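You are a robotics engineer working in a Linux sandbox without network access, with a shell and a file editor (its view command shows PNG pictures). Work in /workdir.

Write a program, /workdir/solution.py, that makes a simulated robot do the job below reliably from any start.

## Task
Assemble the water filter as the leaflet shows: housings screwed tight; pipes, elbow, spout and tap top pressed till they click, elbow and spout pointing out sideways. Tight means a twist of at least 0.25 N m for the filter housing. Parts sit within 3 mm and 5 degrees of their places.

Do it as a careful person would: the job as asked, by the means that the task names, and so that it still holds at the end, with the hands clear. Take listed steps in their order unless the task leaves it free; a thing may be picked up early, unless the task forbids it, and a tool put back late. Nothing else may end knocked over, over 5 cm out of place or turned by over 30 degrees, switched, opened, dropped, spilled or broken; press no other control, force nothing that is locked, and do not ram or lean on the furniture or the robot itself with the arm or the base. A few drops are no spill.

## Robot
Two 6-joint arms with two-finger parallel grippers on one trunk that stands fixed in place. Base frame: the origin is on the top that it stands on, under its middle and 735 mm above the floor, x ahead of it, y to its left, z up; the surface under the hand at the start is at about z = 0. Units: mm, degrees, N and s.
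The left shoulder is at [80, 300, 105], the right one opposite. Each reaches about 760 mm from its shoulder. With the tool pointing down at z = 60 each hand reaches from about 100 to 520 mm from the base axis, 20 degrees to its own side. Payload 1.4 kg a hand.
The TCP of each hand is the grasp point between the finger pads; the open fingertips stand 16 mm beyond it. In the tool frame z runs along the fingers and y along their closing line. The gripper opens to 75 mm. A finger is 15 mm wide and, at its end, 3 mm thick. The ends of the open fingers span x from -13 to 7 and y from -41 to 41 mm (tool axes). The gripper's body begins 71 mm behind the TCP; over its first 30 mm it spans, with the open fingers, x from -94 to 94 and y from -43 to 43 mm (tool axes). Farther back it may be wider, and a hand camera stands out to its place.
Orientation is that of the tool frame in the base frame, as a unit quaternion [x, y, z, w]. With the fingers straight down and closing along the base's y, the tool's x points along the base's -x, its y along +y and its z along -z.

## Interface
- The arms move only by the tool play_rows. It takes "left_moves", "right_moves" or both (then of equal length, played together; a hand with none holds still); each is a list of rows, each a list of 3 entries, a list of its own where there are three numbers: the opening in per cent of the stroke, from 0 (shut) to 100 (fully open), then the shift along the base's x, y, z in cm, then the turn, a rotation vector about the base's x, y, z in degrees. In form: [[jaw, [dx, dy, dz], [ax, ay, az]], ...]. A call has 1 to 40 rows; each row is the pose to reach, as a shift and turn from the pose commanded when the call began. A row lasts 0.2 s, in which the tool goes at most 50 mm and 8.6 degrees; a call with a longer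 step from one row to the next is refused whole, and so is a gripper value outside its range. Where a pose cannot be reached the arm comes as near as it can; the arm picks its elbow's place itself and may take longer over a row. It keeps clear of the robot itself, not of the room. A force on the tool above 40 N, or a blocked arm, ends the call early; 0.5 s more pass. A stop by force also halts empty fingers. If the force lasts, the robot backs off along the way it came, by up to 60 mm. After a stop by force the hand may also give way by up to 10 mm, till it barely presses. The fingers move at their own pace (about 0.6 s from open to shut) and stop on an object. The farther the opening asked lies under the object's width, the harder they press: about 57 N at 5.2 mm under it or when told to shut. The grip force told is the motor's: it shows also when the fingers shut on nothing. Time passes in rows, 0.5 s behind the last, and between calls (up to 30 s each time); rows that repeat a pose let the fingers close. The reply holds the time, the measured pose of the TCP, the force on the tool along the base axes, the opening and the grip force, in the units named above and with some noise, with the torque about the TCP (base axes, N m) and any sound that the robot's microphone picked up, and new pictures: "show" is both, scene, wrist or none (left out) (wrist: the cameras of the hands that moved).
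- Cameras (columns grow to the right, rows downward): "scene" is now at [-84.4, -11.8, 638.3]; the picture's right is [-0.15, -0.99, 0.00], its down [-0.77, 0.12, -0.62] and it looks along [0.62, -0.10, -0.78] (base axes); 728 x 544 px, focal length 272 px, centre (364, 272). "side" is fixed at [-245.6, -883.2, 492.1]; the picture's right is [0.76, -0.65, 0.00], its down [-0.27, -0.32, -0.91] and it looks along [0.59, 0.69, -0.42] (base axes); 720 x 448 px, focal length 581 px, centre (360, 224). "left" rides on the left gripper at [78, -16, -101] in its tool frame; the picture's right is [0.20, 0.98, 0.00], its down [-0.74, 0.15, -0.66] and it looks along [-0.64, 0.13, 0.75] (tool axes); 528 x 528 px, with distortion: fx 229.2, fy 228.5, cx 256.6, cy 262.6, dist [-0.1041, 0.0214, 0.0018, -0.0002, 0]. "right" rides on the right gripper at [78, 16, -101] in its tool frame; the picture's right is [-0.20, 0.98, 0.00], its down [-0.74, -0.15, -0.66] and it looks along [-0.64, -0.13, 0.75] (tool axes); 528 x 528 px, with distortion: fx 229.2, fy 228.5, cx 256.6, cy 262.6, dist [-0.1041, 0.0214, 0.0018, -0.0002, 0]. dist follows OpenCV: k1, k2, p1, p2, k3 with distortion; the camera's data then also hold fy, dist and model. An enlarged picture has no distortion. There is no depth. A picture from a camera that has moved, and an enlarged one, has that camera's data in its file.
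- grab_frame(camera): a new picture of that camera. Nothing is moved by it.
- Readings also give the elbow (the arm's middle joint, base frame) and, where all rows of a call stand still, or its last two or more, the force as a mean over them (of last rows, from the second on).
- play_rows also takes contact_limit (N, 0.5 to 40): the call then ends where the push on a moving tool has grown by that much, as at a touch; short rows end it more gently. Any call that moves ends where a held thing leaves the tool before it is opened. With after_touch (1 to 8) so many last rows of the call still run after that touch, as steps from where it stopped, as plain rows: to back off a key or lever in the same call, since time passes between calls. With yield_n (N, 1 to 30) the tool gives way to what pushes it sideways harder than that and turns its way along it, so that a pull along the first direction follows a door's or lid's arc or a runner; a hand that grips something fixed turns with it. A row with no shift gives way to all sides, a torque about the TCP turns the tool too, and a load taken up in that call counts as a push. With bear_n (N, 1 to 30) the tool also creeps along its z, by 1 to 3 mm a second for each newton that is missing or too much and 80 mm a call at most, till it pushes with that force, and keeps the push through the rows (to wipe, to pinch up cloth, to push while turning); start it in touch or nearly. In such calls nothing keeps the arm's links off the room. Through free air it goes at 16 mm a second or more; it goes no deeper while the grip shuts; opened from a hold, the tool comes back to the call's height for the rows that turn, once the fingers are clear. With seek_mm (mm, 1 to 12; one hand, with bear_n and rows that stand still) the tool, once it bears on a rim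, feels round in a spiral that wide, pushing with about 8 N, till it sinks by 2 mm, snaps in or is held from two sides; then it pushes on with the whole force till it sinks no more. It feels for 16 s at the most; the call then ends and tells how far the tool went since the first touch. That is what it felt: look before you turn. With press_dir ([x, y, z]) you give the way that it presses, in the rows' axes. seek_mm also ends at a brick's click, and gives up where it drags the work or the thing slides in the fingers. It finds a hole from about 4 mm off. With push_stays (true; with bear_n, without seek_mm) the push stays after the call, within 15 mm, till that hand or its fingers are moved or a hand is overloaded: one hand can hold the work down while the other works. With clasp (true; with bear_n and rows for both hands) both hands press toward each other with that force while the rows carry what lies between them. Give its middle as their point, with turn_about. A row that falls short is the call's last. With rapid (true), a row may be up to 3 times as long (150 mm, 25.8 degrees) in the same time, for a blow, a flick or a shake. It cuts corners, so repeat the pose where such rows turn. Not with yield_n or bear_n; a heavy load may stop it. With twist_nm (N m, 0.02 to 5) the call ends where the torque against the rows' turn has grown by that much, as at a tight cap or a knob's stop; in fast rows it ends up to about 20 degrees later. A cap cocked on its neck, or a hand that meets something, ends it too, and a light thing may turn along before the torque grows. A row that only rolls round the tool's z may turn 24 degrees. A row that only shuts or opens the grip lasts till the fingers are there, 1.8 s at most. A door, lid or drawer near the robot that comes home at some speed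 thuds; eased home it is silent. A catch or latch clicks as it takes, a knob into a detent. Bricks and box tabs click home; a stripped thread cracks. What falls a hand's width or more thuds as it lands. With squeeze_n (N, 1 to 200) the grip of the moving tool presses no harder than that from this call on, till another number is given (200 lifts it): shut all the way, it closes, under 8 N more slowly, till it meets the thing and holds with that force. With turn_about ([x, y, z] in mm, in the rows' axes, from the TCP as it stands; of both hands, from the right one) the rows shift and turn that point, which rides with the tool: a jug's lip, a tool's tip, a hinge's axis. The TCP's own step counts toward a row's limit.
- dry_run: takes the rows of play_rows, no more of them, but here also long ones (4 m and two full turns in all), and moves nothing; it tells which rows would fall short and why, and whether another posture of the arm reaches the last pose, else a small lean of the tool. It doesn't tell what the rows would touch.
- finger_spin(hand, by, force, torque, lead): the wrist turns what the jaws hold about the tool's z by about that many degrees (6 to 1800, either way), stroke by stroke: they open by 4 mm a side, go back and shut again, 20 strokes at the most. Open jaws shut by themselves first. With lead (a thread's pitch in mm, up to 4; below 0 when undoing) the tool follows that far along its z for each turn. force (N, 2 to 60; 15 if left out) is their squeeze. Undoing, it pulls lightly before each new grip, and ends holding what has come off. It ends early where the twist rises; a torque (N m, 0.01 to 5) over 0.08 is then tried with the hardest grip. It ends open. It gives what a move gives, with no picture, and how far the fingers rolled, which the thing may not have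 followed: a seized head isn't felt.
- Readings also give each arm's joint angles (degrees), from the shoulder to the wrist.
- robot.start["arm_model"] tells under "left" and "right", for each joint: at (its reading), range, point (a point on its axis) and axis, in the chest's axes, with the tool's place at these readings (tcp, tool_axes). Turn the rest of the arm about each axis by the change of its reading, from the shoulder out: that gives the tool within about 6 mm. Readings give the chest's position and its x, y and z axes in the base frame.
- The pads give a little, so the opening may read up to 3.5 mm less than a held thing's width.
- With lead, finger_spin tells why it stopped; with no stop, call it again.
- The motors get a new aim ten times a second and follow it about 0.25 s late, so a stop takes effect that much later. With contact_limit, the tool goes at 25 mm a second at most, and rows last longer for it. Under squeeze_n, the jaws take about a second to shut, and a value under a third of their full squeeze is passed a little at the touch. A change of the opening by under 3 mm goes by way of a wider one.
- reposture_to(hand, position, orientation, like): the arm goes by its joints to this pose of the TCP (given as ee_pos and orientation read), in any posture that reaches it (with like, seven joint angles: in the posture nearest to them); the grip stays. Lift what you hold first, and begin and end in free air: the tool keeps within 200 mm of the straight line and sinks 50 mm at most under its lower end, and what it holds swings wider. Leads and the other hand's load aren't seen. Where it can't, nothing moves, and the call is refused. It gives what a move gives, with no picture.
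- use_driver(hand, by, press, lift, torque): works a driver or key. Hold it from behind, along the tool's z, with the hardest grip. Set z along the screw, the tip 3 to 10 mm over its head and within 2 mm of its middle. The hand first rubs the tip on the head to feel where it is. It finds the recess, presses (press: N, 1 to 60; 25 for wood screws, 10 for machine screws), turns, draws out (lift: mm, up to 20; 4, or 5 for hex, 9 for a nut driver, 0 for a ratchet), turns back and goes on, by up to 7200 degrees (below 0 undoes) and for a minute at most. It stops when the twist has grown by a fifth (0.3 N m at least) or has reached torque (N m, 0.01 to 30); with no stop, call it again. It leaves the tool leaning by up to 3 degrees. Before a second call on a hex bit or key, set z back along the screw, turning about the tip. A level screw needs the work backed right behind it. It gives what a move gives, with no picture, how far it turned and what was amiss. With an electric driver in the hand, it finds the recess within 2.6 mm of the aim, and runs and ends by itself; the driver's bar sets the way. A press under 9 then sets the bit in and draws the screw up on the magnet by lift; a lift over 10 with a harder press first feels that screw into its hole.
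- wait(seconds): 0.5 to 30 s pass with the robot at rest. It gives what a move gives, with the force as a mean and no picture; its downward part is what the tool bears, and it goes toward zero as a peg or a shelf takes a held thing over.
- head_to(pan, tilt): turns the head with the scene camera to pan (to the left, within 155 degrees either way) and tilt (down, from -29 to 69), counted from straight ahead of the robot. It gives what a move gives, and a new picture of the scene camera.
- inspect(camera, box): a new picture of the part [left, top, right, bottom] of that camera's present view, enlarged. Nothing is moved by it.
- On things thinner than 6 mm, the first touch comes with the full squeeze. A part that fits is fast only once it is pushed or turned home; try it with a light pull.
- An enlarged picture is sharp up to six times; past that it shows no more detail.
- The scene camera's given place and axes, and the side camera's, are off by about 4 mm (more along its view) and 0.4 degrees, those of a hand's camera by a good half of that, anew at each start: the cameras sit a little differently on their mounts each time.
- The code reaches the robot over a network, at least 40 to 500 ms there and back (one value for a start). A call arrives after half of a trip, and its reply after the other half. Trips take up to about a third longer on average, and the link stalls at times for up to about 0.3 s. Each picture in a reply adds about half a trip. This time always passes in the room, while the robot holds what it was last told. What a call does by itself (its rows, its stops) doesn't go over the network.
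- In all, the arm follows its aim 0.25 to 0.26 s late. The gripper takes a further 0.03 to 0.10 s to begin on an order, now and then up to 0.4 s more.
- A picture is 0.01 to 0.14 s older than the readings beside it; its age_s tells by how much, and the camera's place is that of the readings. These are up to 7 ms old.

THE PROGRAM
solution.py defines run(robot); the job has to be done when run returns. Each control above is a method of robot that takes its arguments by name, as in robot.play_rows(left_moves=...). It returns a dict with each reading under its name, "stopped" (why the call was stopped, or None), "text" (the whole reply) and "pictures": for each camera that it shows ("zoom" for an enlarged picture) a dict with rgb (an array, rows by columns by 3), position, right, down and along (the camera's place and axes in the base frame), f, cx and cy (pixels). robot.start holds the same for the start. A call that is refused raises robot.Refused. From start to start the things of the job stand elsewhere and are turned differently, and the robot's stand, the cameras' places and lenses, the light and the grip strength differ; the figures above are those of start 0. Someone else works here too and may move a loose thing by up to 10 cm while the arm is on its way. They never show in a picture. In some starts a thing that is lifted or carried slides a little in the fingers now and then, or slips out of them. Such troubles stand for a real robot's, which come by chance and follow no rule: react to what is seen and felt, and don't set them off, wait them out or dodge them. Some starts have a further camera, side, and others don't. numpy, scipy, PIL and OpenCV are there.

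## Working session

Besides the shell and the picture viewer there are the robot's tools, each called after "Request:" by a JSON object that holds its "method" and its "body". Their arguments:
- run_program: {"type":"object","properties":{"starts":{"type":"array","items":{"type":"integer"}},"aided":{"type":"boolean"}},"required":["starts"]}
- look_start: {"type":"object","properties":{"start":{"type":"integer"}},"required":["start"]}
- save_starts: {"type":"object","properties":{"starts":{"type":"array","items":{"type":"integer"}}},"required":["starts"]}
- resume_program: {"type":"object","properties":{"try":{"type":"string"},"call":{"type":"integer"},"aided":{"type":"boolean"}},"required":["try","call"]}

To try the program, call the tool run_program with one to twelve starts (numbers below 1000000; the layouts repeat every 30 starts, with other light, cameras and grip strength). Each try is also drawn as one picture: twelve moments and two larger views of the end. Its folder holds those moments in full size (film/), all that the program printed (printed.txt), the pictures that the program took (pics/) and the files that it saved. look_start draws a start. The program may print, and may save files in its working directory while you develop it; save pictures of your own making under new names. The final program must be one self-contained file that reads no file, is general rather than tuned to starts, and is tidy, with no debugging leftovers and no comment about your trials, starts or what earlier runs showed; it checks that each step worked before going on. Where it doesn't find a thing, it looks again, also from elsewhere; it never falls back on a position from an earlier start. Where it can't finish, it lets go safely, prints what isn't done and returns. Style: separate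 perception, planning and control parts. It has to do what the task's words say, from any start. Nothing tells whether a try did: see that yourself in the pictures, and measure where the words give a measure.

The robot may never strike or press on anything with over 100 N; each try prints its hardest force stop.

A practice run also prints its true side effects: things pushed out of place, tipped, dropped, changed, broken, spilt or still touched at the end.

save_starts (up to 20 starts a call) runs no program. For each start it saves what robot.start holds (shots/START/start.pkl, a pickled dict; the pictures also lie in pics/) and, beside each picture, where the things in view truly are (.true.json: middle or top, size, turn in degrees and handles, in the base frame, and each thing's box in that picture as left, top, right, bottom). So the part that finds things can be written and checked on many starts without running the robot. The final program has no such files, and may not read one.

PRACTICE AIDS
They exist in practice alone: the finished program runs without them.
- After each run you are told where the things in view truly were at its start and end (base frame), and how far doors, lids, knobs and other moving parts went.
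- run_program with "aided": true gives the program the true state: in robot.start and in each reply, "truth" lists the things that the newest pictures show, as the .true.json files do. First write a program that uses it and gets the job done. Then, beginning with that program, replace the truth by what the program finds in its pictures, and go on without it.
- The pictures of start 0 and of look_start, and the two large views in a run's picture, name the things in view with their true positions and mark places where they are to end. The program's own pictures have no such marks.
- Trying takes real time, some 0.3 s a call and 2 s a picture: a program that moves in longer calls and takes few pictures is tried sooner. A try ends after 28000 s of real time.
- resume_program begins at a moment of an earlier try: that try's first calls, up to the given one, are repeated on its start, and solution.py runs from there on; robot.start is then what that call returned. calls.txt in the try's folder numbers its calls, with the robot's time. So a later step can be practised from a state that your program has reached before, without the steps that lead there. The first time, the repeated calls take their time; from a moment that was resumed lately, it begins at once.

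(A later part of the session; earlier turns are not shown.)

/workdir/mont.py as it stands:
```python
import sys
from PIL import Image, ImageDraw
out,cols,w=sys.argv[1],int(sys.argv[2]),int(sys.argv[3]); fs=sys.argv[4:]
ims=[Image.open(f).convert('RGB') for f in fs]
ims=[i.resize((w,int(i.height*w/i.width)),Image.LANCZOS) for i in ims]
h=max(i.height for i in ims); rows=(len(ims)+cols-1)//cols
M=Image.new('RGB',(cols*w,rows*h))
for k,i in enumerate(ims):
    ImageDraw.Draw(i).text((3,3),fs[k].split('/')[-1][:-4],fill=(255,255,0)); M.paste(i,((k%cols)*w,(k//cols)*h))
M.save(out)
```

```bash
cd /workdir; cat src/s40_finding.py
```

```text
from s30_vision import *  #DEV

# ======================================================================================
# PERCEPTION, HIGH LEVEL: the model of the table, and finding things in pictures.
# ======================================================================================

FAINT = 0.68
# How far a sighting is in doubt: clear, faint and not yet looked at from close by, or faint even from there.
CLEAR, UNCHECKED, UNCLEAR = range(3)


class Part:
    """One part: loose, held, or in a place on the base. T is its pose in the robot's frame.
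    finished: nothing is left to do to it. wound: by how much it has been screwed on. misses: failed tries to take it."""

    def __init__(self, kind, T, doubt=CLEAR):
        self.kind, self.T, self.doubt, self.place, self.held = kind, T, doubt, None, False
        self.finished, self.wound, self.misses = False, 0.0, 0

    @property
    def middle(self):
        return apply(self.T, self.kind.shape.middle)

    def solid(self):
        return self.kind.body.moved(self.T)

    def screen(self):
        return self.kind.shape.opaque.moved(self.T)


class World:
    """What is known of the things on the table. holders: the pose of the board as a hand last saw its holders.
    refuted: (kind, point) of sightings that a close look did not bear out. shunned: tool poses that gave trouble."""

    def __init__(self, board):
        self.board, self.holders, self.base, self.parts = board, board, None, []
        self.refuted, self.shunned = [], []
        self.fixed = [TABLE_BLOCK] + ROBOT_SOLIDS + [solid.moved(board) for solid in BOARD_SOLIDS]
        self.floors = [TABLE_BLOCK, self.fixed[1 + len(ROBOT_SOLIDS)]]
        self.fittings = ROBOT_SOLIDS + [solid.moved(board) for solid in BOARD_SOLIDS[1:-2]]

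    def set_base(self, T):
        self.base = T
        for part in self.parts:
            if part.place is not None:
                part.T = T @ part.place

    def standing(self, without=()):
        return [part for part in self.parts if not part.held and part not in without]

    def loose(self, kind=None, doubt=UNCLEAR):
        return [part for part in self.standing() if part.place is None and kind in (None, part.kind) and part.doubt <= doubt]

    def refute(self, part):
        self.parts.remove(part)
        self.refuted.append((part.kind, part.middle))

    def touching(self, part):
        """The loose parts that lie against a part."""
        skin = apply(part.T, part.kind.hull)
        return [near for near in self.loose() if near is not part and near.solid().distance(skin).min() < 5.0]

    def burdens(self, part):
        """The loose parts that would be lifted along with a part."""
        swept = apply(part.T, part.kind.hull) + np.arange(0.0, 45.0, 3.0)[:, None, None] * EZ
        others = [near for near in self.loose() if near is not part and norm(near.middle - part.middle) < 200.0]
        gaps = [near.solid().distance(swept.reshape(-1, 3)).reshape(len(swept), -1).min(1) for near in others]
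        return [near for near, gap in zip(others, gaps) if gap.min() < min(gap[0] - 1.0, -2.0)]

    def base_solids(self):
        return [] if self.base is None else [BASE_BLOCK.moved(self.base), BASE.rods.moved(self.base)]

    def obstacles(self, without=()):
        return Obstacles(self.fixed + self.base_solids() + [part.solid() for part in self.standing(without)])

    def screens(self, without=(), base=True):
        """The solids that can hide something."""
        solids = [part.screen() for part in self.standing(without)]
        return solids + self.fittings[-5:] + (self.base_solids() if base else [])

    def familiar(self, without=()):
        """The solids whose edges are accounted for."""
        return (self.fittings + [BOARD_RIM.moved(self.board), BASE_RIM.moved(self.base), BASE.rods.moved(self.base)]
                + [part.solid() for part in self.standing(without) if part.doubt == CLEAR])

    def floor(self, points):
        """The height of the table or of the board under points."""
        low, high = BOARD_BLOCK.bounds()
        local = points[..., :2] - self.board[:2, 3]
        return BOARD_TOP * ((local > low[:2]) & (local < high[:2])).all(-1)

    def over_base(self, points):
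        return (np.abs(apply(inverse(self.base), points)[..., :2]) < BASE_BLOCK.bounds()[1][:2]).all(-1)

    def fixture(self, on_base):
        return self.base if on_base else self.holders

    def fixture_screens(self, on_base):
        return self.screens(base=False) if on_base else [part.screen() for part in self.standing()] + self.base_solids()

    def sockets(self, kind):
        return ([self.base @ socket for socket in BASE_SOCKETS.get(kind, [])]
                + [self.holders @ socket for socket in BOARD_SOCKETS.get(kind, [])])

    def socket_under(self, part):
        """The pose of a loose part that stands in a socket, turned as it is; None if it does not."""
        for socket in self.sockets(part.kind):
            local = inverse(socket) @ part.T
            if norm(local[:3, 3] * (1.0, 1.0, 0.5)) < 7.0 and local[2, 2] > 0.9:
                return socket @ turn(2, math.atan2(local[1, 0] - local[0, 1], local[0, 0] + local[1, 1]))

    def intruders(self, kind, place):
        """The loose parts in the room that a part needs on its way down into a place."""
        column = np.concatenate([apply(lifted(place, rise * EZ), kind.hull) for rise in (0.0, kind.hover / 2, kind.hover)])
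        return [part for part in self.loose() if part.solid().distance(column).min() < 1.0]

    def settled(self, part):
        """The pose in which a part comes to rest when it is let go in a socket or just over the table."""
        socketed, T = self.socket_under(part), part.kind.levelled(part.T)
        if socketed is not None:
            return socketed
        return lifted(T, (self.floor(part.middle) - apply(T, part.kind.corners)[:, 2].min()) * EZ)

    def on_table(self, points, margin=0.0):
        local = points[..., :2] - self.board[:2, 3]
        return (points[..., 0] > 20.0) & (local[..., 0] < 370.0) & (np.abs(local[..., 1]) < TABLE_HALF_WIDTH - margin)


def from_above(view, height, low, high, step):
    """The colours of a level plane as a map (rows along x), and where on it each cell lies."""
    x, y = np.meshgrid(np.arange(low[0], high[0], step), np.arange(low[1], high[1], step), indexing="ij")
    cells = np.stack([x, y, np.full_like(x, height)], -1)
    return sample(view.colours(), view.project(cells)), cells


def rough_board(view):
    """The board is the tan rectangle on the grey table."""
    colours, cells = from_above(view, BOARD_TOP, (60, -1000), (700, 1000), 4.0)
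    tan = np.log((colours[..., 0] + 5) / (colours[..., 2] + 5))
    tan = np.where(np.abs(tan) > 0.55, 0.0, tan).astype(np.float32)
    low, high = BOARD_BLOCK.bounds()
    rim, depth, width = 10, 70, round((high[1] - low[1]) / 4)
    pattern = np.full((rim + depth, width + 2 * rim), -1.0, np.float32)
    pattern[rim:, rim:-rim] = 0.0
    pattern[rim:, rim:-rim] = -pattern.sum() / (depth * width)
    match = cv2.filter2D(tan, -1, pattern, anchor=(0, 0))[:-rim - depth, :-width - 2 * rim]
    row, column = np.unravel_index(match.argmax(), match.shape)
    return pose(position=cells[row + rim, column + rim] - (low[0] + 2, low[1] + 2, 0))


def white_balance(view, board):
    """The leaflet's paper tells the colour of the light."""
    across, up = np.meshgrid(np.linspace(-430, -30, 40), np.linspace(0.05, 0.6, 12))
    paper = np.stack([177 + 153 * up, across, 264 * up], -1).reshape(1, -1, 3)
    colours = sample(view.colours(), view.project(apply(board, paper[0]))[None])[0]
    white = np.median(colours[colours.sum(1) >= np.median(colours.sum(1))], 0)
    return np.clip(white / white[1], 0.85, 1.15)


def measure_board(views, rough):
    """Fits the board, which is level and square to the robot. Returns its pose and the correction of the camera."""
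    seen, _ = fit_pose(rough, lambda T: [Outline(v, BOARD, T) for v in views], rough, information(12.0, 0.6),
                       widths=(14.0, 9.0, 6.0, 3.0, 1.5, 1.0))
    eye = pose(position=views[0].eye)
    board = eye @ pose(seen[:3, :3].T) @ inverse(eye) @ seen
    board[2, 3] = BOARD_TOP
    return board, board @ inverse(seen)


def quality(outlines, slack=1.5):
    """The share of outlines that lies on edges, and the evidence (mm of edge) that this gives."""
    found, length = sum(outline.tally(slack) for outline in outlines) + np.array([0.0, 1e-6])
    return found / length, found - 0.3 * length


def base_guesses(view, world):
    """Likely poses of the base, a white slab with dark necks, in a view of the whole table."""
    step, size = 4.0, 101
    top = world.board[:3, 3] + (0, 0, BASE_HEIGHT)
    colours, cells = from_above(view, top[2], top[:2] - (400, 700), top[:2] + (370, 700), step)
    white = np.log(colours.min(-1) + 10) + np.log(0.6 + 0.4 * tint_likeness(colours, NEUTRAL))
    flat = cells.reshape(-1, 3)
    unseen = view.covered(world.fittings[:6]).astype(np.float32)
    unseen = (sample(unseen, view.project(cells)) > 0) | ~world.on_table(flat).reshape(white.shape)
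    white = np.where(unseen, np.median(white[~unseen]), white).astype(np.float32)
    grid = np.stack(np.meshgrid(*[(np.arange(size) - size // 2) * step] * 2, indexing="ij"), -1)
    guesses = []
    for yaw in np.arange(0, 360, 5) * DEG:
        local = grid @ turn(2, yaw)[:2, :2]
        border = (np.abs(local) - (165, 70)).max(-1)
        necks = np.min([norm(local - xy) for xy in NECKS], 0) < 22
        light, dark = (border < -3) & ~necks, (border > 8) & (border < 28)
        pattern = light / light.sum() - 0.6 * dark / dark.sum() - 0.4 * necks / necks.sum()
        match = cv2.filter2D(white, -1, pattern.astype(np.float32), borderType=cv2.BORDER_REPLICATE)
        guesses.append((match.max(), pose(position=flat[match.argmax()]) @ turn(2, yaw)))
    guesses.sort(key=lambda guess: -guess[0])
    chosen = []
    for _, T in guesses:
        if all(norm(difference(T, C) * (1, 1, 1, 150, 150, 150)) > 35 for C in chosen):
            chosen.append(T)
    return chosen[:4] + [chosen[0] @ turn(2, math.pi)]


def fit_base(views, world, T, firmness, widths):
    screens = world.screens(base=False)
    outlines_at = lambda T: [Outline(view, BASE, T, screens) for view in views]
    T, gained = fit_pose(T, outlines_at, T, firmness, widths)
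    return T, gained, quality(outlines_at(T))


def find_base(wide, views, world):
    """The pose of the base, or None."""
    firmness, halves = information((15.0, 15.0, 2.0), (1.2, 1.2, 5.0)), [view.halved() for view in views]
    fits = [fit_base(halves, world, T, firmness, (8.0, 5.0, 3.0, 1.5)) for T in base_guesses(wide, world)]
    T, _, (share, _) = fit_base(views, world, max(fits, key=lambda fit: fit[2][1])[0], firmness, (3.0, 1.5, 1.0))
    return T if share > 0.4 else None


@functools.lru_cache(maxsize=None)
def attitudes(kind):
    """The ways in which a loose part may be turned about its middle, closely enough for a search:
    the number of the rest or lean, the rotation, and the height of the middle."""
    shape, chosen = search_shape(kind), []
    count = 4 * int(np.clip(round(shape.reach / 6), 3, 15))
    for group, rest in enumerate(kind.rests[:1] if kind is SPOUT else kind.rests + kind.leans):
        for T in turn(2, np.arange(count) * 2 * math.pi / count) @ rest @ pose(position=-shape.middle):
            if all(kind.apart(T, C)[1] > 1.2 * math.pi / count for g, C, _ in chosen if g == group):
                chosen.append((group, T, -apply(T, shape.skin)[:, 2].min()))
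    return chosen


def search_shape(kind):
    return SPOUT_STEM if kind is SPOUT else kind.shape


def search_maps(view, kind, known):
    """The view's edges as far as they could be those of the part."""
    maps = view.edge_maps(2)
    if kind.colour in VIVID:
        width = 2 * round((9.0 if kind is PIPE else 1.0) / view.table_scale()) + 5
        likeness = np.where(known, 0.0, view.tint(kind.colour)).astype(np.float32)
        maps = (maps * (0.2 + 0.8 * cv2.dilate(likeness, np.ones((width, width), np.uint8)))).astype(np.uint8)
    return np.where(known, np.uint8(70), maps)


def standing_at(view, world, attitude, pixel):
    """The pose of a part that has its middle at a pixel and stands on the base, the board or the table."""
    _, T, height = attitude
    high = view.on_plane(pixel, height + world.base[2, 3])[0]
    if world.over_base(high):
        return lifted(T, high)
    return lifted(T, view.on_plane(pixel, height + world.floor(view.on_plane(pixel, height + BOARD_TOP)[0]))[0])


def likely_spots(view, kind, world, known, region, count):
    """Where the part's outline fits the view's edges best: scores and points. known and region are masks."""
    shape, maps = search_shape(kind), search_maps(view, kind, known)
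    width, span = (max(3, round(min(shape.reach, most) / view.table_scale())) for most in (32.0, 52.0))
    density = lambda mask, half=width: cv2.blur((mask & ~known).astype(np.float32), (2 * half + 1,) * 2)
    if kind.colour in VIVID:
        region = region & (density(view.tint(kind.colour) > 0.5, span) > 0.03)
    else:
        region = region & (density(maps.max(0) > 110) > 0.1) & (density(view.tint(kind.colour) > 0.5) > 0.2)
    stride = 2 if shape.reach < 40 else 3
    pixels = np.argwhere(region[::stride, ::stride])[:, ::-1] * stride
    cells = (pixels // 122) @ (1, 100)
    scores, choices, ways = np.zeros(len(pixels)), np.zeros(len(pixels), int), attitudes(kind)
    for name in np.unique(cells):
        members = np.nonzero(cells == name)[0]
        centre = pixels[members].mean(0).round()
        for k, way in enumerate(ways):
            outline = Outline(view, shape, standing_at(view, world, way, centre), None, max(3.5, shape.reach / 10))
            found = outline.search(pixels[members] - centre, maps)
            choices[members[found > scores[members]]] = k
            scores[members] = np.maximum(scores[members], found)
    spots = []
    while len(spots) < count and len(scores) and scores.max() > 0.3:
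        k = scores.argmax()
        spots.append((scores[k], apply(standing_at(view, world, ways[choices[k]], pixels[k]), shape.middle)))
        scores[norm(pixels - pixels[k]) < 0.5 * width + 2] = 0.0
    return spots


def clearance(ground, points):
    """The least gap between points and the ground, given that the picture may put them a little aside."""
    aside = 5.0 * np.r_[np.zeros((1, 3)), circle(np.eye(3), 4) @ turn(2, 45 * DEG)[:3, :3]]
    return ground.gaps(points + aside[:, None], far=2.0).min(1).max()


def come_to_rest(skin, T, eye, ground):
    """A thing, given by points of its skin, moved along the line of sight to the lowest place that is clear of the ground."""
    skin = apply(T, skin)
    ray = eye - skin.mean(0)
    ray = ray / max(ray[2], 0.2 * norm(ray))
    levels = (np.array([0.0, BOARD_TOP]) - skin[:, 2].min()) / ray[2]
    rise, rises = levels[1], levels[0] + np.arange(0.0, 62.0, 2.0)
    for lot in (rises[:12], rises[12:]):
        gaps = ground.gaps(skin + lot[:, None, None] * ray, far=2.0).min(1)
        if gaps.max() > -1.2:
            k = np.argmax(gaps > -1.2)
            rise = lot[k] - gaps[k]
            break
    lower = (level for level in levels if level < rise - 3.0 and clearance(ground, skin + level * ray) > -1.5)
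    return lifted(T, ray * next(lower, rise))


def best_views(views, point, reach, count):
    """The views that have a point farthest inside them."""
    room = [min(view.project(point).min(), (view.size - view.project(point)).min()) * view.pixel_size(point)
            - 200.0 * view.hidden(point[None])[0] for view in views]
    return [views[k] for k in np.argsort(room)[::-1][:count] if room[k] > -0.5 * reach - 200.0]


class Resting:
    """Fits a kind of part, as it rests among the things of the world, to a view. A fit is its pose, the share of
    its outline seen, and the evidence. without: known parts that may be this very part."""

    def __init__(self, view, kind, world, without=()):
        self.view, self.kind = view, kind
        self.ground, self.screens = world.obstacles(without), world.screens(without)
        self.familiar = view.covered(world.familiar(without), int(np.clip(2.0 / view.table_scale(), 2, 8)))

    def novelty(self, outline):
        """The share of the edges under an outline that no known thing accounts for."""
        found = outline.support() * outline.lengths()
        x, y = np.round(outline.pixels).astype(int).T
        return found[~self.familiar[y, x]].sum() / (found.sum() + 1e-6)

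    def shows_colour(self, T):
        """Whether the part's own colour, if it has a vivid one, shows where it is thought to lie."""
        region = self.view.covered([self.kind.body.moved(T)], 4) & ~self.familiar
        return self.kind.colour in VIVID and (self.view.tint(self.kind.colour)[region] > 0.5).sum() > 0.08 * region.sum() + 30

    def steadiness(self, T):
        """Less than 1 for a spout whose hook would stand free in the air."""
        return np.interp(self.ground.gaps(apply(T, SPOUT.hull[SPOUT.hull[:, 0] > 40.0])).min(), (9.0, 20.0), (1.0, 0.75))

    def fit(self, T, tilt, widths=((3.0, 2.0), (1.5, 1.0)), shape=None):
        """The fit from a rough pose, which may be tilted by about so many degrees."""
        view, kind, shape = self.view, self.kind, shape or self.kind.shape
        centred = pose(position=shape.middle)
        outlines_at = lambda M: [Outline(view, shape, M @ inverse(centred), self.screens)]
        expected = T
        for stage in widths:
            skin = shape.skin[::3] if kind is SPOUT else shape.skin[np.argsort(shape.skin @ T[2, :3])[:300]]
            M = come_to_rest(skin, T, view.eye, self.ground) @ centred
            firmness = information((8.0, 8.0, 1.5), 1.0, frame_along(view.eye - M[:3, 3]))
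            firmness[3:, 3:] = information(1.0, (tilt, tilt, 15.0))[3:, 3:]
            T = fit_pose(M, outlines_at, pose(expected[:3, :3], M[:3, 3]), firmness, stage)[0] @ inverse(centred)
        outline, = outlines_at(T @ centred)
        share, evidence = quality([outline])
        sunk = clearance(self.ground, apply(T, shape.skin[::3] if kind is SPOUT else kind.hull))
        trust = (np.interp(outline.share, (0.0, 0.3, 0.55), (0.0, 0.75, 1.0)) * ramp(sunk, -7.0, -3.0)
                 * np.interp(self.novelty(outline), (0.25, 0.6), (0.6, 1.0)))
        if kind is TRIM:
            # Seen edge-on it is a colourless rectangle, which any straight lines pass for.
            trust *= ramp(abs(T[:3, 2] @ unit(view.eye - T[:3, 3])), 0.15, 0.4)
        if shape is SPOUT.shape:
            # Its stem alone is just two straight lines: both ends have to show.
            found = outline.support() * outline.lengths()
            trust *= np.interp(min(found[outline.local[:, 2] < 53.0].sum(), found[outline.local[:, 0] > 8.0].sum()), (12, 40), (0.55, 1))
            trust *= self.steadiness(T)
        return T, share * trust, min(evidence, evidence * trust)

    def levelled(self, fit):
        """A fit in which the part lies flat, unless the one given is clearly better."""
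        flat = self.kind.levelled(fit[0])
        if self.kind.apart(flat, fit[0])[1] > 22 * DEG:
            return fit
        T, share, evidence = self.fit(flat, 0.3)
        return (T, max(share, fit[1]), max(evidence, fit[2])) if share > 0.9 * fit[1] else fit

    def socketed(self, socket, turns=np.arange(0, 360, 12), firmness=information(1.0, (2.0, 2.0, 20.0))):
        """The fit of a part that stands in a socket, with a little play, and is turned by about one of some angles."""
        view, shape, maps = self.view, self.kind.shape, self.view.edge_maps(3)
        outlines_at = lambda T: [Outline(view, shape, T, self.screens)]
        shifts = np.array(list(itertools.product(range(-6, 7, 2), repeat=2)))
        starts = sorted(socket @ turn(2, turns * DEG), key=lambda T: -outlines_at(T)[0].search(shifts, maps).max())
        poses = [fit_pose(T, outlines_at, T, firmness, (6.0, 4.0, 2.5, 1.5, 1.0))[0] for T in starts[:4]]
        return max(((T, *quality(outlines_at(T))) for T in poses), key=lambda fit: fit[2])

    def with_hook(self, T):
        """With the spout's stem found, tries its hook all the way round. For each way the stem is swung toward
        the camera, which hardly shows, till the hook is just clear of the ground, and a little farther."""
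        view, collar, foot = self.view, apply(T, 30.0 * EZ), SPOUT.hull[SPOUT.hull[:, 2] < 50.0]
        axis = unit(np.cross(T[:3, 2], view.eye - collar))
        stems = [small_moves(np.r_[0, 0, 0, angle * axis], collar) @ T for angle in np.arange(-32.0, 61.0, 4.0)]
        stems = np.array([come_to_rest(foot, stem, view.eye, self.ground) for stem in stems])
        tried = []
        for rolls in turn(2, np.arange(0, 360, 10) * DEG).reshape(-1, 3, 4, 4):
            poses = []
            for roll in rolls:
                gaps = self.ground.gaps(apply(stems @ roll, SPOUT.hull), far=2.0).min(1)
                clear, nearly = (gaps > -3.5).argmax(), (gaps > -10.0).argmax()
                poses += [stems[k] @ roll for k in {nearly, clear, clear + 2} if k < len(stems) and gaps[k] > -10.0]
            tried += sorted(((self.hook_score(C), C) for C in poses), key=lambda entry: -entry[0])[:2]
        tried.sort(key=lambda entry: -entry[0])
        fits = [self.fit(C, 8.0, ((6.0, 3.0), (2.0, 1.2))) for _, C in tried[:10]]
        return max(fits, key=lambda fit: fit[2], default=(T, 0.0, 0.0))

    def hook_score(self, T):
        outline = Outline(self.view, SPOUT.shape, T, self.screens)
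        shifts = np.array(list(itertools.product(range(-6, 7, 2), repeat=2)))
        return outline.search(shifts, self.view.edge_maps(3)).max() * self.steadiness(T) * (0.7 + 0.3 * outline.share)


def coarsened(view, scale):
    """The view halved until a pixel on the table is about so many millimetres wide."""
    while view.table_scale() < scale:
        view = view.halved()
    return view


class Finder:
    """Looks for parts in a set of views, and on top of the base only if told to."""

    def __init__(self, views, world, on_base=False):
        self.views, self.world, self.on_base = views, world, bool(on_base)
        self.small = [coarsened(view, 0.9) for view in views]

    def spots(self, kind, count, known, near):
        found = []
        for view in self.small:
            grid = np.stack(np.meshgrid(*(np.arange(0, n, 4) for n in view.size)), -1)
            region = self.world.on_table(view.on_plane(grid, 25.0))
            if near is not None:
                region &= norm(np.cross(view.rays(grid), near[0] - view.eye)) < near[1]
            region = np.kron(region.reshape(grid.shape[:2]), np.ones((4, 4), bool))[:view.size[1], :view.size[0]]
            if region.any():
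                found += likely_spots(view, kind, self.world, view.covered(known + view.screens, 1), region, count)
        chosen = []
        for _, point in sorted(found, key=lambda spot: -spot[0]):
            if all(norm(np.cross(unit(point - self.views[0].eye), point - c)) > 9.0 for c in chosen):
                chosen.append(point)
        return chosen[:count]

    def identify(self, resting, point, known):
        """The best fit of a part round a point."""
        view, kind, shape = resting.view, resting.kind, search_shape(resting.kind)
        maps = view.made(("search", kind.name), lambda: search_maps(view, kind, view.covered(known, 0)))
        span = np.arange(-5, 6) * max(1, round(1.3 / view.pixel_size(point)))
        shifts, centre, best = np.array(list(itertools.product(span, span))), view.project(point), {}
        for way in attitudes(kind):
            outline = Outline(view, shape, standing_at(view, self.world, way, centre), None, max(4.0, shape.reach / 7))
            found = outline.search(shifts, maps)
            best.setdefault(way[0], []).append((found.max(), centre + shifts[found.argmax()], way))
        ranked = [sorted(group, key=lambda entry: -entry[0]) for group in best.values()]
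        tried = sorted((entry for group in ranked for entry in group[:2]), key=lambda entry: -entry[0])
        fits = []
        for score, pixel, way in tried[:4] + [entry for entry in tried[4:] if entry[2][0] == 0][:1]:
            if score >= 0.7 * tried[0][0]:
                T, stable = standing_at(view, self.world, way, pixel), way[0] < len(kind.rests)
                T, share, evidence = resting.fit(T, 4.0 if stable else 12.0, shape=shape)
                fits.append((T, share, evidence - (0.0 if stable else 4.0 + 0.08 * abs(evidence))))
        fit = max(fits, key=lambda fit: fit[2])
        if kind is SPOUT and fit[1] > 0.22:
            fit = resting.with_hook(fit[0])
        return resting.levelled(fit) if fit[1] > 0.25 else fit

    def candidates(self, kind, count, near=None, without=()):
        """Fits of a part, best first. near: (point, radius) narrows the search."""
        world = self.world
        known = world.fittings + world.base_solids()[self.on_base:] + [part.screen() for part in world.standing(without)]
        rims = [BOARD_RIM.moved(world.board), BASE_RIM.moved(world.base)] * (kind.colour not in VIVID)
        resting = functools.lru_cache(maxsize=None)(lambda view: Resting(view, kind, world, without))
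        fits = [self.identify(resting(view), point, known) for point in self.spots(kind, count, known + rims, near)
                for view in best_views(self.views, point, search_shape(kind).reach, 1)]
        fits += [resting(view).socketed(socket) for socket in world.sockets(kind)
                 if near is None or norm(apply(socket, kind.shape.middle) - near[0]) < near[1] + kind.shape.reach
                 for view in best_views(self.views, apply(socket, kind.shape.middle), 0.0, 1)]
        for view in self.views:
            view.release("search")
        return sorted((fit for fit in fits if fit[1] > FAINT * kind.sure), key=lambda fit: -fit[2])

    def add(self, kind, wanted, doubt, near):
        """Enters up to so many further parts of a kind into the world. Clear ones oust those in doubt."""
        world = self.world
        weaker = [part for part in world.loose() if part.doubt > doubt == CLEAR]
        for T, share, _ in self.candidates(kind, 3 + 3 * wanted, near, weaker):
            part = Part(kind, T, CLEAR if share > kind.sure else UNCHECKED)
            refuted = sum(k is kind and norm(point - part.middle) < max(15.0, 0.6 * kind.shape.reach) for k, point in world.refuted)
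            ousted = [known for known in world.standing() if coincide(part, known)]
            if wanted and part.doubt <= doubt and refuted <= (part.doubt == CLEAR) and all(known in weaker for known in ousted):
                part.share = share  #DEV
                world.parts = [known for known in world.parts if known not in ousted] + [part]
                wanted -= 1
        if not wanted and doubt == CLEAR:
            world.parts = [part for part in world.parts if part.kind is not kind or part not in weaker]

    def add_missing(self, near=None):
        """Clear sightings go first, so that a poor match of one kind cannot take the place of another."""
        for doubt in (CLEAR, UNCHECKED):
            for kind, wanted in missing_parts(self.world, doubt).items():
                self.add(kind, wanted, doubt, near)


def coincide(part, known):
    """Whether a part would take up the room of another."""
    if part.kind is known.kind and norm(part.middle - known.middle) < 0.7 * min(part.kind.shape.reach, 40.0):
        return True
    return (known.solid().distance(apply(part.T, part.kind.hull)) < -0.5).mean() > 0.12


def missing_parts(world, doubt=UNCLEAR):
    """How many parts of each kind are not accounted for with at most some doubt, the most telling kinds first."""
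    counts = {kind: sum(k is kind for k, _ in STEPS) - sum(part.kind is kind and part.doubt <= doubt for part in world.parts)
              for kind in (HOUSING, RESIN, RING, ELBOW, PIPE, TAP, SEDIMENT, CARBON, SPOUT, TRIM, GUIDE)}
    return {kind: count for kind, count in counts.items() if count > 0}
```

```bash
cd /workdir; awk '/STEP 14/,/STEP 15/' runs/022_start36/log.txt | cut -c1-170 | head -80; awk '/STEP 15/,/call 690/' runs/022_start36/log.txt | cut -c1-170 ; grep -n "TEXT" runs/022_start36/log.txt | cut -c1-200 | grep -v "snap)" ; ls runs/022_start36 runs/022_start36/film runs/022_start36/ck
```

```text
STEP 14 elbow [call 620 t 1377 cpu 123 mem 319]
  leg right 14.92 stop tilt 4 > 4 w 38.00 at [411.5 -525.6 6.50] [call 620 t 1377 cpu 125 mem 319]
   look prior 0.80 75.00 ((0.80 75.55))
   sight 0.74 chi 0 [-0.27 -0.55 -1.06] [-1.15 1.34 -0.65] #166
   examined elbow (1.45) moved [0.13 3.75 -1.32] 1.52
   glide [0.06 -1.52 1.89] dq [0.07 -0.15 -0.19 0.03 0.14 0.52]
   glide [-1.13 -0.94 -0.68] dq [0.10 -0.06 0.25 0.15 0.13 -0.12]
   gripped 36.70 of 38.00
   held 0.73 [-1.65 0.02 0.04] [-0.56 -0.51 -0.33] #167
  onward 11.97 stop [274.5 64.2 19.4] [-0.08 1.00 0.00]
   held 0.66 [-0.58 -0.02 0.14] [0.11 0.21 -0.10] #168
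   glide [-0.06 -0.01 -0.48] dq [0.04 0.08 -0.03 -0.01 -0.17 0.05]
   glide [-1.56 0.84 -0.00] dq [-0.19 0.06 -0.11 -0.13 0.10 -0.18]
  leg left 4.92 final tilt 38 > 52 w 34.00 at [263.4 83.7 18.6] [call 639 t 1435 cpu 132 mem 319]
   look prior 0.75 66.43 ((0.75 65.81))
   sight 0.70 chi 1 [-0.13 0.90 0.44] [-0.52 0.38 -0.19] #169
   examined elbow (1.37) moved [-1.39 -5.34 0.68] 0.79
   glide [-1.74 0.22 0.19] dq [0.07 -0.42 0.36 0.07 -0.07 0.18]
   glide [0.24 2.71 2.71] dq [-0.36 -0.25 -0.66 -1.59 -0.07 -0.39]
   gripped 32.10 of 34.00
   held 0.62 [-2.53 1.68 -2.42] [7.04 0.11 -5.28] #170
  onward 1.91 final [401.7 -53.3 47.0] [0.01 0.01 1.00]
   slipped? (0.42 0.42 0.36 0.36)
   held 0.42 [-0.22 0.68 -0.46] [-0.56 0.08 0.24] #171
   sight 0.62 chi 1 [-0.34 -0.38 0.41] [0.17 -0.02 0.23] #172
  at [1.87 3.18 21.6]
   glide [-0.82 -1.91 -2.94] dq [0.20 0.48 -0.30 -0.05 0.13 -0.09]
   glide [-1.20 -1.01 -3.96] dq [0.16 0.33 0.06 -0.06 0.32 0.26]
   glide [-0.29 0.75 -2.92] dq [-0.05 0.16 0.35 0.16 -0.01 -0.01]
   slipped? (0.44 0.44 0.38 0.38)
   held 0.44 [0.09 -0.11 0.17] [0.09 0.48 -0.02] #173
   sight 0.61 chi 1 [0.11 -0.17 -0.04] [0.02 -0.03 -0.05] #174
  at [0.79 -0.35 13.3]
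   head cost 0.27
   aligned 0.64 49.26 [0.64 -1.43 -1.51] [-0.42 0.20 0.16]
   TWICE elbow 0.43 0.68 along -2.72 [-0.92 -1.06 2.41] [-0.49 0.31 -0.49] #175
   glide [0.47 0.37 4.63] dq [-0.07 -0.53 0.10 0.12 -0.24 0.01]
  entered [-0.76 -0.28 12.3] of 11.20
  push 3.50 [0.82 -0.35 4.27] read [4.80 -1.90 0.90] 32.10
  down [0.35 -0.24 2.54]
   TEXT 658 (heard: snap)
  push 5.00 [-0.79 -1.91 0.06] read [5.30 -2.20 6.30] 32.10
  push 3.00 [-0.47 -1.33 0.88] read [0.50 -0.70 1.40] 32.10
   head cost 0.43
   aligned 0.74 64.58 [0.29 -1.41 -1.33] [-0.52 0.11 0.19]
  TURNED elbow 0.70 0.86 0.70 0.38 #176
STEP 15 trim ring [call 664 t 1486 cpu 134 mem 319]
STEP 15 trim ring [call 664 t 1486 cpu 134 mem 319]
  leg right 1.68 final tilt 0 > 1 w 40.00 at [392.5 -386.9 17.8] [call 664 t 1486 cpu 134 mem 319]
   look prior 0.05 -59.85 ()
   not there False #177
   look prior 0.04 -63.76 ()
   not there False #178
   examined trim ring (0.00 0.00) moved [0.00 0.00 0.00] 0.00
 TROUBLE the trim ring is not where it was [call 668 t 1494 cpu 135 mem 319]
 TROUBLE the base is not to be seen [call 681 t 1500 cpu 136 mem 319]
 TROUBLE the base is not to be seen [call 690 t 1500 cpu 137 mem 319]
14:   TEXT 43 (the right forearm leant on something, up to 29 N)
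16:   TEXT 45 (the right forearm leant on something, up to 29 N)
45:   TEXT 82 (stopped in row 31 (right hand): the force on the tool passed its limit at 48 N (the readings are from after the stop); the commanded pose is now the measured one)
247:   TEXT 235 (left hand out of reach, approached as far as the arm can: row 7 (row 7: the arm would meet the robot's body; short by 4.0 mm and 0.0 degrees))
351:   TEXT 351 (stopped in row 4 (right hand): the torque grew by the amount asked; the commanded pose is now the measured one)
446:   TEXT 458 (stopped in row 4 (right hand): the torque grew by the amount asked; the commanded pose is now the measured one)
537:   TEXT 564 (stopped in row 3 (right hand): the torque grew by the amount asked; the commanded pose is now the measured one)
runs/022_start36:
calls.txt
ck
dbg
film
film.png
log.txt
pics
printed.txt
solution.py

runs/022_start36/ck:
101.pkl
118.pkl
1221.pkl
135.pkl
153.pkl
174.pkl
192.pkl
213.pkl
232.pkl
268.pkl
361.pkl
468.pkl
574.pkl
598.pkl
620.pkl
664.pkl
83.pkl
941.pkl

runs/022_start36/film:
00_0s.png
01_372s.png
02_1291s.png
03_1543s.png
04_1568s.png
05_1593s.png
06_1612s.png
07_1629s.png
08_1641s.png
09_1654s.png
10_1666s.png
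11_1749s.png
```

```bash
cd /workdir; sed -n '660,700p' runs/022_start36/calls.txt | cut -c1-120; ls runs/022_start36/pics | awk 'NR%1==0' | grep -E "^0?(66[0-9]|67[0-9]|68[0-9])" | head -40; cat exp/ck.py; cat exp/sv.py | head -60; cat src/devlog.py
```

```text
660 1476.2 s play_rows
661 1477.2 s play_rows
662 1485.6 s play_rows
663 1486.4 s reposture_to
664 1486.5 s inspect
665 1490.7 s play_rows
666 1490.8 s inspect
667 1493.5 s play_rows
668 1493.6 s inspect
669 1494.5 s reposture_to
670 1495.4 s reposture_to
671 1499.1 s play_rows
672 1499.9 s reposture_to
673 1500.0 s grab_frame
674 1500.2 s inspect
675 1500.3 s inspect
676 1500.5 s inspect
677 1500.6 s inspect
678 1500.8 s inspect
679 1500.9 s inspect
680 1501.0 s inspect
681 1501.2 s inspect
682 1502.4 s grab_frame
683 1502.5 s inspect
684 1502.6 s inspect
685 1502.8 s inspect
686 1503.0 s inspect
687 1503.1 s inspect
688 1503.2 s inspect
689 1503.4 s inspect
690 1503.5 s inspect
691 1505.3 s reposture_to
692 1506.1 s reposture_to
693 1506.2 s grab_frame
694 1506.4 s inspect
695 1506.6 s inspect
696 1506.7 s inspect
697 1506.9 s inspect
698 1507.0 s inspect
699 1507.2 s inspect
700 1507.3 s inspect
660_zoom.json
660_zoom.png
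664_zoom.json
664_zoom.png
666_zoom.json
666_zoom.png
678_zoom.json
678_zoom.png
684_zoom.json
684_zoom.png
686_zoom.json
686_zoom.png
import os,sys
os.environ['OMP_NUM_THREADS']=os.environ['OPENBLAS_NUM_THREADS']='1'
sys.path.insert(0,'/workdir/src'); os.chdir('/workdir/exp')
import numpy as np, pickle
np.set_printoptions(precision=1,suppress=True,linewidth=170)
import s90_job as J
from s90_job import *
import devlog
def load(path):
    g=vars(J); names=devlog._named(g)
    names.update({k:v for k,v in g.items() if isinstance(v,type)})
    class R: Refused=RuntimeError
    names['robot']=R(); names['none']={}
    class U(pickle.Unpickler):
        def persistent_load(s,k): return names[k]
        def find_class(s,m,n): return g[n] if n in g and isinstance(g[n],type) and 'numpy' not in m and 'scipy' not in m else super().find_class(m,n)
    job=U(open('/workdir/runs/'+path,'rb')).load(); W=job.world
    if not hasattr(W,'holders'):
        W.holders=W.board
        for p in W.parts: p.doubt=int(p.doubtful); p.misses=0
    return job
def route(R):
    leg=R.best()
    if leg is None: return 'NONE take=%s'%R.can_take()
    tables={(way,hand):np.array([stop[way][hand].by_grasp() for stop in R.stops]).reshape(-1,len(g)) for way in (0,1) for hand,g in R.grasps.items()}
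    legs,cost=R.cheapest(tables); out=[f'{cost:.1f}']
    for hand,grasp,take,leave,_,_ in legs:
        d=lambda o:(lambda k:f"tilt{angle_between(o.tool(k)[:3,2],-EZ)/DEG:.0f} c{o.cost[k]:.1f} at{o.part_pose(k)[:3,3].round()} up{o.part_pose(k)[2,:3].round(1)}{'S' if o.seated else ''}")(o.best_for(grasp))
        g=R.grasps[hand]
        out.append(f"  {hand} w{g.width[grasp]:.0f} gc{g.cost[grasp]:.1f} z{g.T[grasp][:3,2].round(1)}: {d(take[0]) if take[0] is not None else ''} > {d(leave[0])}")
    return '\n'.join(out)
from tb import *
import s40_finding
def survey(run):
    job=load(f'{run}/ck/%d.pkl'%min(int(f[:-4]) for f in os.listdir(f'/workdir/runs/{run}/ck'))); W=job.world; E=job.eyes
    for a in job.arms.values(): a.q=PARKED
    P=pics(run)[:8]
    return job,[E.scene_view(pic(*p)) for p in P]
def draw(v,shape,Ts,W,name,box=None):
    im=v.rgb.copy()
    for T,c in zip(Ts,[(0,255,0),(255,0,255),(255,255,0),(0,255,255)]):
        for p in Outline(v,shape,T,None,4).pixels: cv2.circle(im,tuple(int(x) for x in p),1,c,-1)
    if box is not None:
        c=v.project(box).astype(int); r=int(150/v.pixel_size(box)); im=im[max(c[1]-r,0):c[1]+r,max(c[0]-r,0):c[0]+r]
    Image.fromarray(im).save(name)
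if __name__=='__main__':
    for s,pt in ((23,(562,-483,15)),(28,(255,-167,50))):
        job,V=survey(f'021_start{s}'); pt=np.array(pt,float)
        v=best_views(V,pt,60,1)[0]; draw(v,SPOUT.shape,[p.T for p in job.world.loose(SPOUT)],job.world,f'/workdir/v/s{s}.png',pt)
        print(s,job.world.board[:3,3],job.world.base[:3,3],[p.middle for p in job.world.loose(SPOUT)])
import numpy as np, cv2, time, os, pickle, resource
from PIL import Image
_F=[None,0,None]
def fmt(a):
    if isinstance(a,np.ndarray): return '['+' '.join(f'{v:.2f}' if abs(v)<10 else f'{v:.1f}' for v in a.ravel())+']'
    if isinstance(a,(float,np.floating)): return f'{a:.2f}'
    if isinstance(a,(list,tuple)): return '('+' '.join(fmt(x) for x in a)+')'
    return str(a)
def log(*a):
    if _F[0] is None: _F[0]=open('log.txt','w')
    print(*[fmt(x) for x in a],file=_F[0],flush=True)
def show(name,view,outlines):
    _F[1]+=1
    im=view.rgb.copy()
    for o in outlines:
        k=view.f[0]/o.view.f[0]
        for p,v in zip(o.pixels,o.support()):
            cv2.circle(im,tuple(np.round(((p+.5)*k-.5)*8).astype(int).tolist()),7,(0,255,0) if v>.4 else (255,0,255),-1,cv2.LINE_AA,3)
    cv2.putText(im,f'{_F[1]} {name}',(3,16),0,.55,(255,255,0),2)
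    os.makedirs('dbg',exist_ok=True); Image.fromarray(im).save(f'dbg/{_F[1]:03d}.jpg',quality=85)
    return f'#{_F[1]}'
class Tap:
    def __init__(self,robot,calls=0):
        self._r=robot; self.calls=calls; self.start=robot.start; self.Refused=robot.Refused; self.time=0.; self.deadline=1e9; self.truth=None; _F[2]=self
    def __getattr__(self,name):
        f=getattr(self._r,name)
        def call(**kw):
            if self.time>self.deadline and name=='inspect': raise TimeoutError()
            self.calls+=1
            r=f(**kw); self.time=r.get('time',self.time); self.truth=r.get('truth')
            if name not in('inspect','grab_frame','head_to'):
                extra=[l[:230] for l in r['text'].split('\n') if l.strip() and not l.startswith(('left_','right_','chest','head ','time','left joints allow','right joints allow','stops so far'))]
                if extra: log('   TEXT',self.calls,extra)
            return r
        return call
def now():
    t=_F[2]
    return f'[call {t.calls} t {t.time:.0f} cpu {time.process_time():.0f} mem {resource.getrusage(0).ru_maxrss//1024}]' if t else ''
def _named(g):
    out={}
    for k,v in g.items():
        if isinstance(v,type) and v.__module__==g['View'].__module__ or type(v).__name__ in('Kind','Shape','Block','Rods','Obstacles') or k=='PARKED': out[k]=v
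    return out
def checkpoint(job,g):
    if _F[2] is None: return
    ids={id(v):k for k,v in _named(g).items()}; ids[id(_F[2])]='robot'
    class P(pickle.Pickler):
        def persistent_id(s,o): return ids.get(id(o),'none' if type(o) is dict and o is getattr(job.eyes.head,'_made',None) else None)
    os.makedirs('ck',exist_ok=True)
    with open(f'ck/{_F[2].calls}.pkl','wb') as f: P(f).dump(job)
def restore(path,g,robot):
    names=_named(g); names['robot']=robot; names['none']={}
    class U(pickle.Unpickler):
        def persistent_load(s,k): return names[k]
    return U(open(path,'rb')).load()
```

```bash
cd /workdir; cat exp/tb.py | head -30; python3 mont.py v/m.png 3 520 runs/022_start36/pics/678_zoom.png runs/022_start36/pics/684_zoom.png runs/022_start36/pics/686_zoom.png runs/022_start36/dbg/177.jpg runs/022_start36/film/11_1749s.png runs/022_start36/dbg/176.jpg; ls runs/022_start36/pics | wc -l;  ls runs/022_start36/pics | grep png | tr '\n' ' ' | cut -c1-3000
```

```text
from nf import *
import json,glob,time
from PIL import Image
import s80_eyes
s80_eyes.show=lambda *a,**k:''
s80_eyes.log=lambda *a,**k:print('     ',*[round(x,2) if isinstance(x,float) else x for x in a])
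def pics(run):
    fs=sorted(glob.glob(f'/workdir/runs/{run}/pics/*_zoom.json'),key=lambda f:int(os.path.basename(f).split('_')[0]))
    return [(f,json.load(open(f))) for f in fs]
def pic(f,j): return dict(j,rgb=np.array(Image.open(f[:-4]+'png').convert('RGB')))
if __name__=='__main__':
  for s in sys.argv[1:]:
    run=f'021_start{s}'
    for step,kind in ((15,ELBOW),(17,SPOUT)):
        try: job=at(run,step)
        except Exception: continue
        W=job.world; E=job.eyes
        for a in job.arms.values(): a.q=PARKED
        part=[p for p in W.parts if p.kind is kind and p.place is not None]
        if not part: continue
        part=part[0]; mid=apply(part.T,0.8*kind.shape.middle); best=None
        for f,j in pics(run):
            if norm(np.array(j['position'])-E.head.told[:3,3])<15:
                w,h=Image.open(f[:-4]+'png').size
                d=np.array(j['along'])+np.array(j['right'])*(w/2-j['cx'])/j['f']+np.array(j['down'])*(h/2-j['cy'])/j['f']
                if norm(np.cross(unit(d),mid-j['position']))<22: best=(f,j)
        if best is None: print(s,kind.name,'no pic'); continue
        v=E.scene_view(pic(*best)); ok=E.align(v,True,part.T[:3,3],[kind.shape.opaque.moved(part.T).grown(2.0)]); t=time.time()
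        a=E.turned_by(v,part); print(s,kind.name,os.path.basename(best[0]),ok,a and round(a/DEG,1),round(time.time()-t,1),'s')
1308
000_left.png 000_right.png 000_scene.png 000_side.png 007_scene.png 008_scene.png 009_zoom.png 010_zoom.png 011_zoom.png 012_zoom.png 013_zoom.png 014_zoom.png 015_zoom.png 016_zoom.png 019_left.png 023_left.png 026_left.png 028_left.png 031_left.png 035_left.png 041_right.png 044_right.png 049_right.png 051_right.png 055_right.png 058_right.png 064_zoom.png 067_zoom.png 069_zoom.png 073_zoom.png 076_zoom.png 078_zoom.png 083_zoom.png 085_zoom.png 088_zoom.png 092_zoom.png 095_zoom.png 097_zoom.png 099_zoom.png 1000_zoom.png 1001_zoom.png 1002_zoom.png 1003_zoom.png 1004_zoom.png 1005_zoom.png 1008_scene.png 1009_zoom.png 1010_zoom.png 1011_zoom.png 1012_zoom.png 1013_zoom.png 1014_zoom.png 1015_zoom.png 1016_zoom.png 1017_scene.png 1018_zoom.png 1019_zoom.png 1020_zoom.png 1021_zoom.png 1022_zoom.png 1023_zoom.png 1024_zoom.png 1025_zoom.png 1028_scene.png 1029_zoom.png 102_zoom.png 1030_zoom.png 1031_zoom.png 1032_zoom.png 1033_zoom.png 1034_zoom.png 1035_zoom.png 1036_zoom.png 1037_scene.png 1038_zoom.png 1039_zoom.png 1040_zoom.png 1041_zoom.png 1042_zoom.png 1043_zoom.png 1044_zoom.png 1045_zoom.png 1048_scene.png 1049_zoom.png 1050_zoom.png 1051_zoom.png 1052_zoom.png 1053_zoom.png 1054_zoom.png 1055_zoom.png 1056_zoom.png 1057_scene.png 1058_zoom.png 1059_zoom.png 1060_zoom.png 1061_zoom.png 1062_zoom.png 1063_zoom.png 1064_zoom.png 1065_zoom.png 1068_scene.png 1069_zoom.png 1070_zoom.png 1071_zoom.png 1072_zoom.png 1073_zoom.png 1074_zoom.png 1075_zoom.png 1076_zoom.png 1077_scene.png 1078_zoom.png 1079_zoom.png 1080_zoom.png 1081_zoom.png 1082_zoom.png 1083_zoom.png 1084_zoom.png 1085_zoom.png 1088_scene.png 1089_zoom.png 1090_zoom.png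 1091_zoom.png 1092_zoom.png 1093_zoom.png 1094_zoom.png 1095_zoom.png 1096_zoom.png 1097_scene.png 1098_zoom.png 1099_zoom.png 109_zoom.png 1100_zoom.png 1101_zoom.png 1102_zoom.png 1103_zoom.png 1104_zoom.png 1105_zoom.png 1108_scene.png 1109_zoom.png 1110_zoom.png 1111_zoom.png 1112_zoom.png 1113_zoom.png 1114_zoom.png 1115_zoom.png 1116_zoom.png 1117_scene.png 1118_zoom.png 1119_zoom.png 1120_zoom.png 1121_zoom.png 1122_zoom.png 1123_zoom.png 1124_zoom.png 1125_zoom.png 1128_scene.png 1129_zoom.png 1130_zoom.png 1131_zoom.png 1132_zoom.png 1133_zoom.png 1134_zoom.png 1135_zoom.png 1136_zoom.png 1137_scene.png 1138_zoom.png 1139_zoom.png 1140_zoom.png 1141_zoom.png 1142_zoom.png 1143_zoom.png 1144_zoom.png 1145_zoom.png 1148_scene.png 1149_zoom.png 1150_zoom.png 1151_zoom.png 1152_zoom.png 1153_zoom.png 1154_zoom.png 1155_zoom.png 1156_zoom.png 1157_scene.png 1158_zoom.png 1159_zoom.png 115_zoom.png 1160_zoom.png 1161_zoom.png 1162_zoom.png 1163_zoom.png 1164_zoom.png 1165_zoom.png 1168_scene.png 1169_zoom.png 1170_zoom.png 1171_zoom.png 1172_zoom.png 1173_zoom.png 1174_zoom.png 1175_zoom.png 1176_zoom.png 1177_scene.png 1178_zoom.png 1179_zoom.png 117_zoom.png 1180_zoom.png 1181_zoom.png 1182_zoom.png 1183_zoom.png 1184_zoom.png 1185_zoom.png 1188_scene.png 1189_zoom.png 1190_zoom.png 1191_zoom.png 1192
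```

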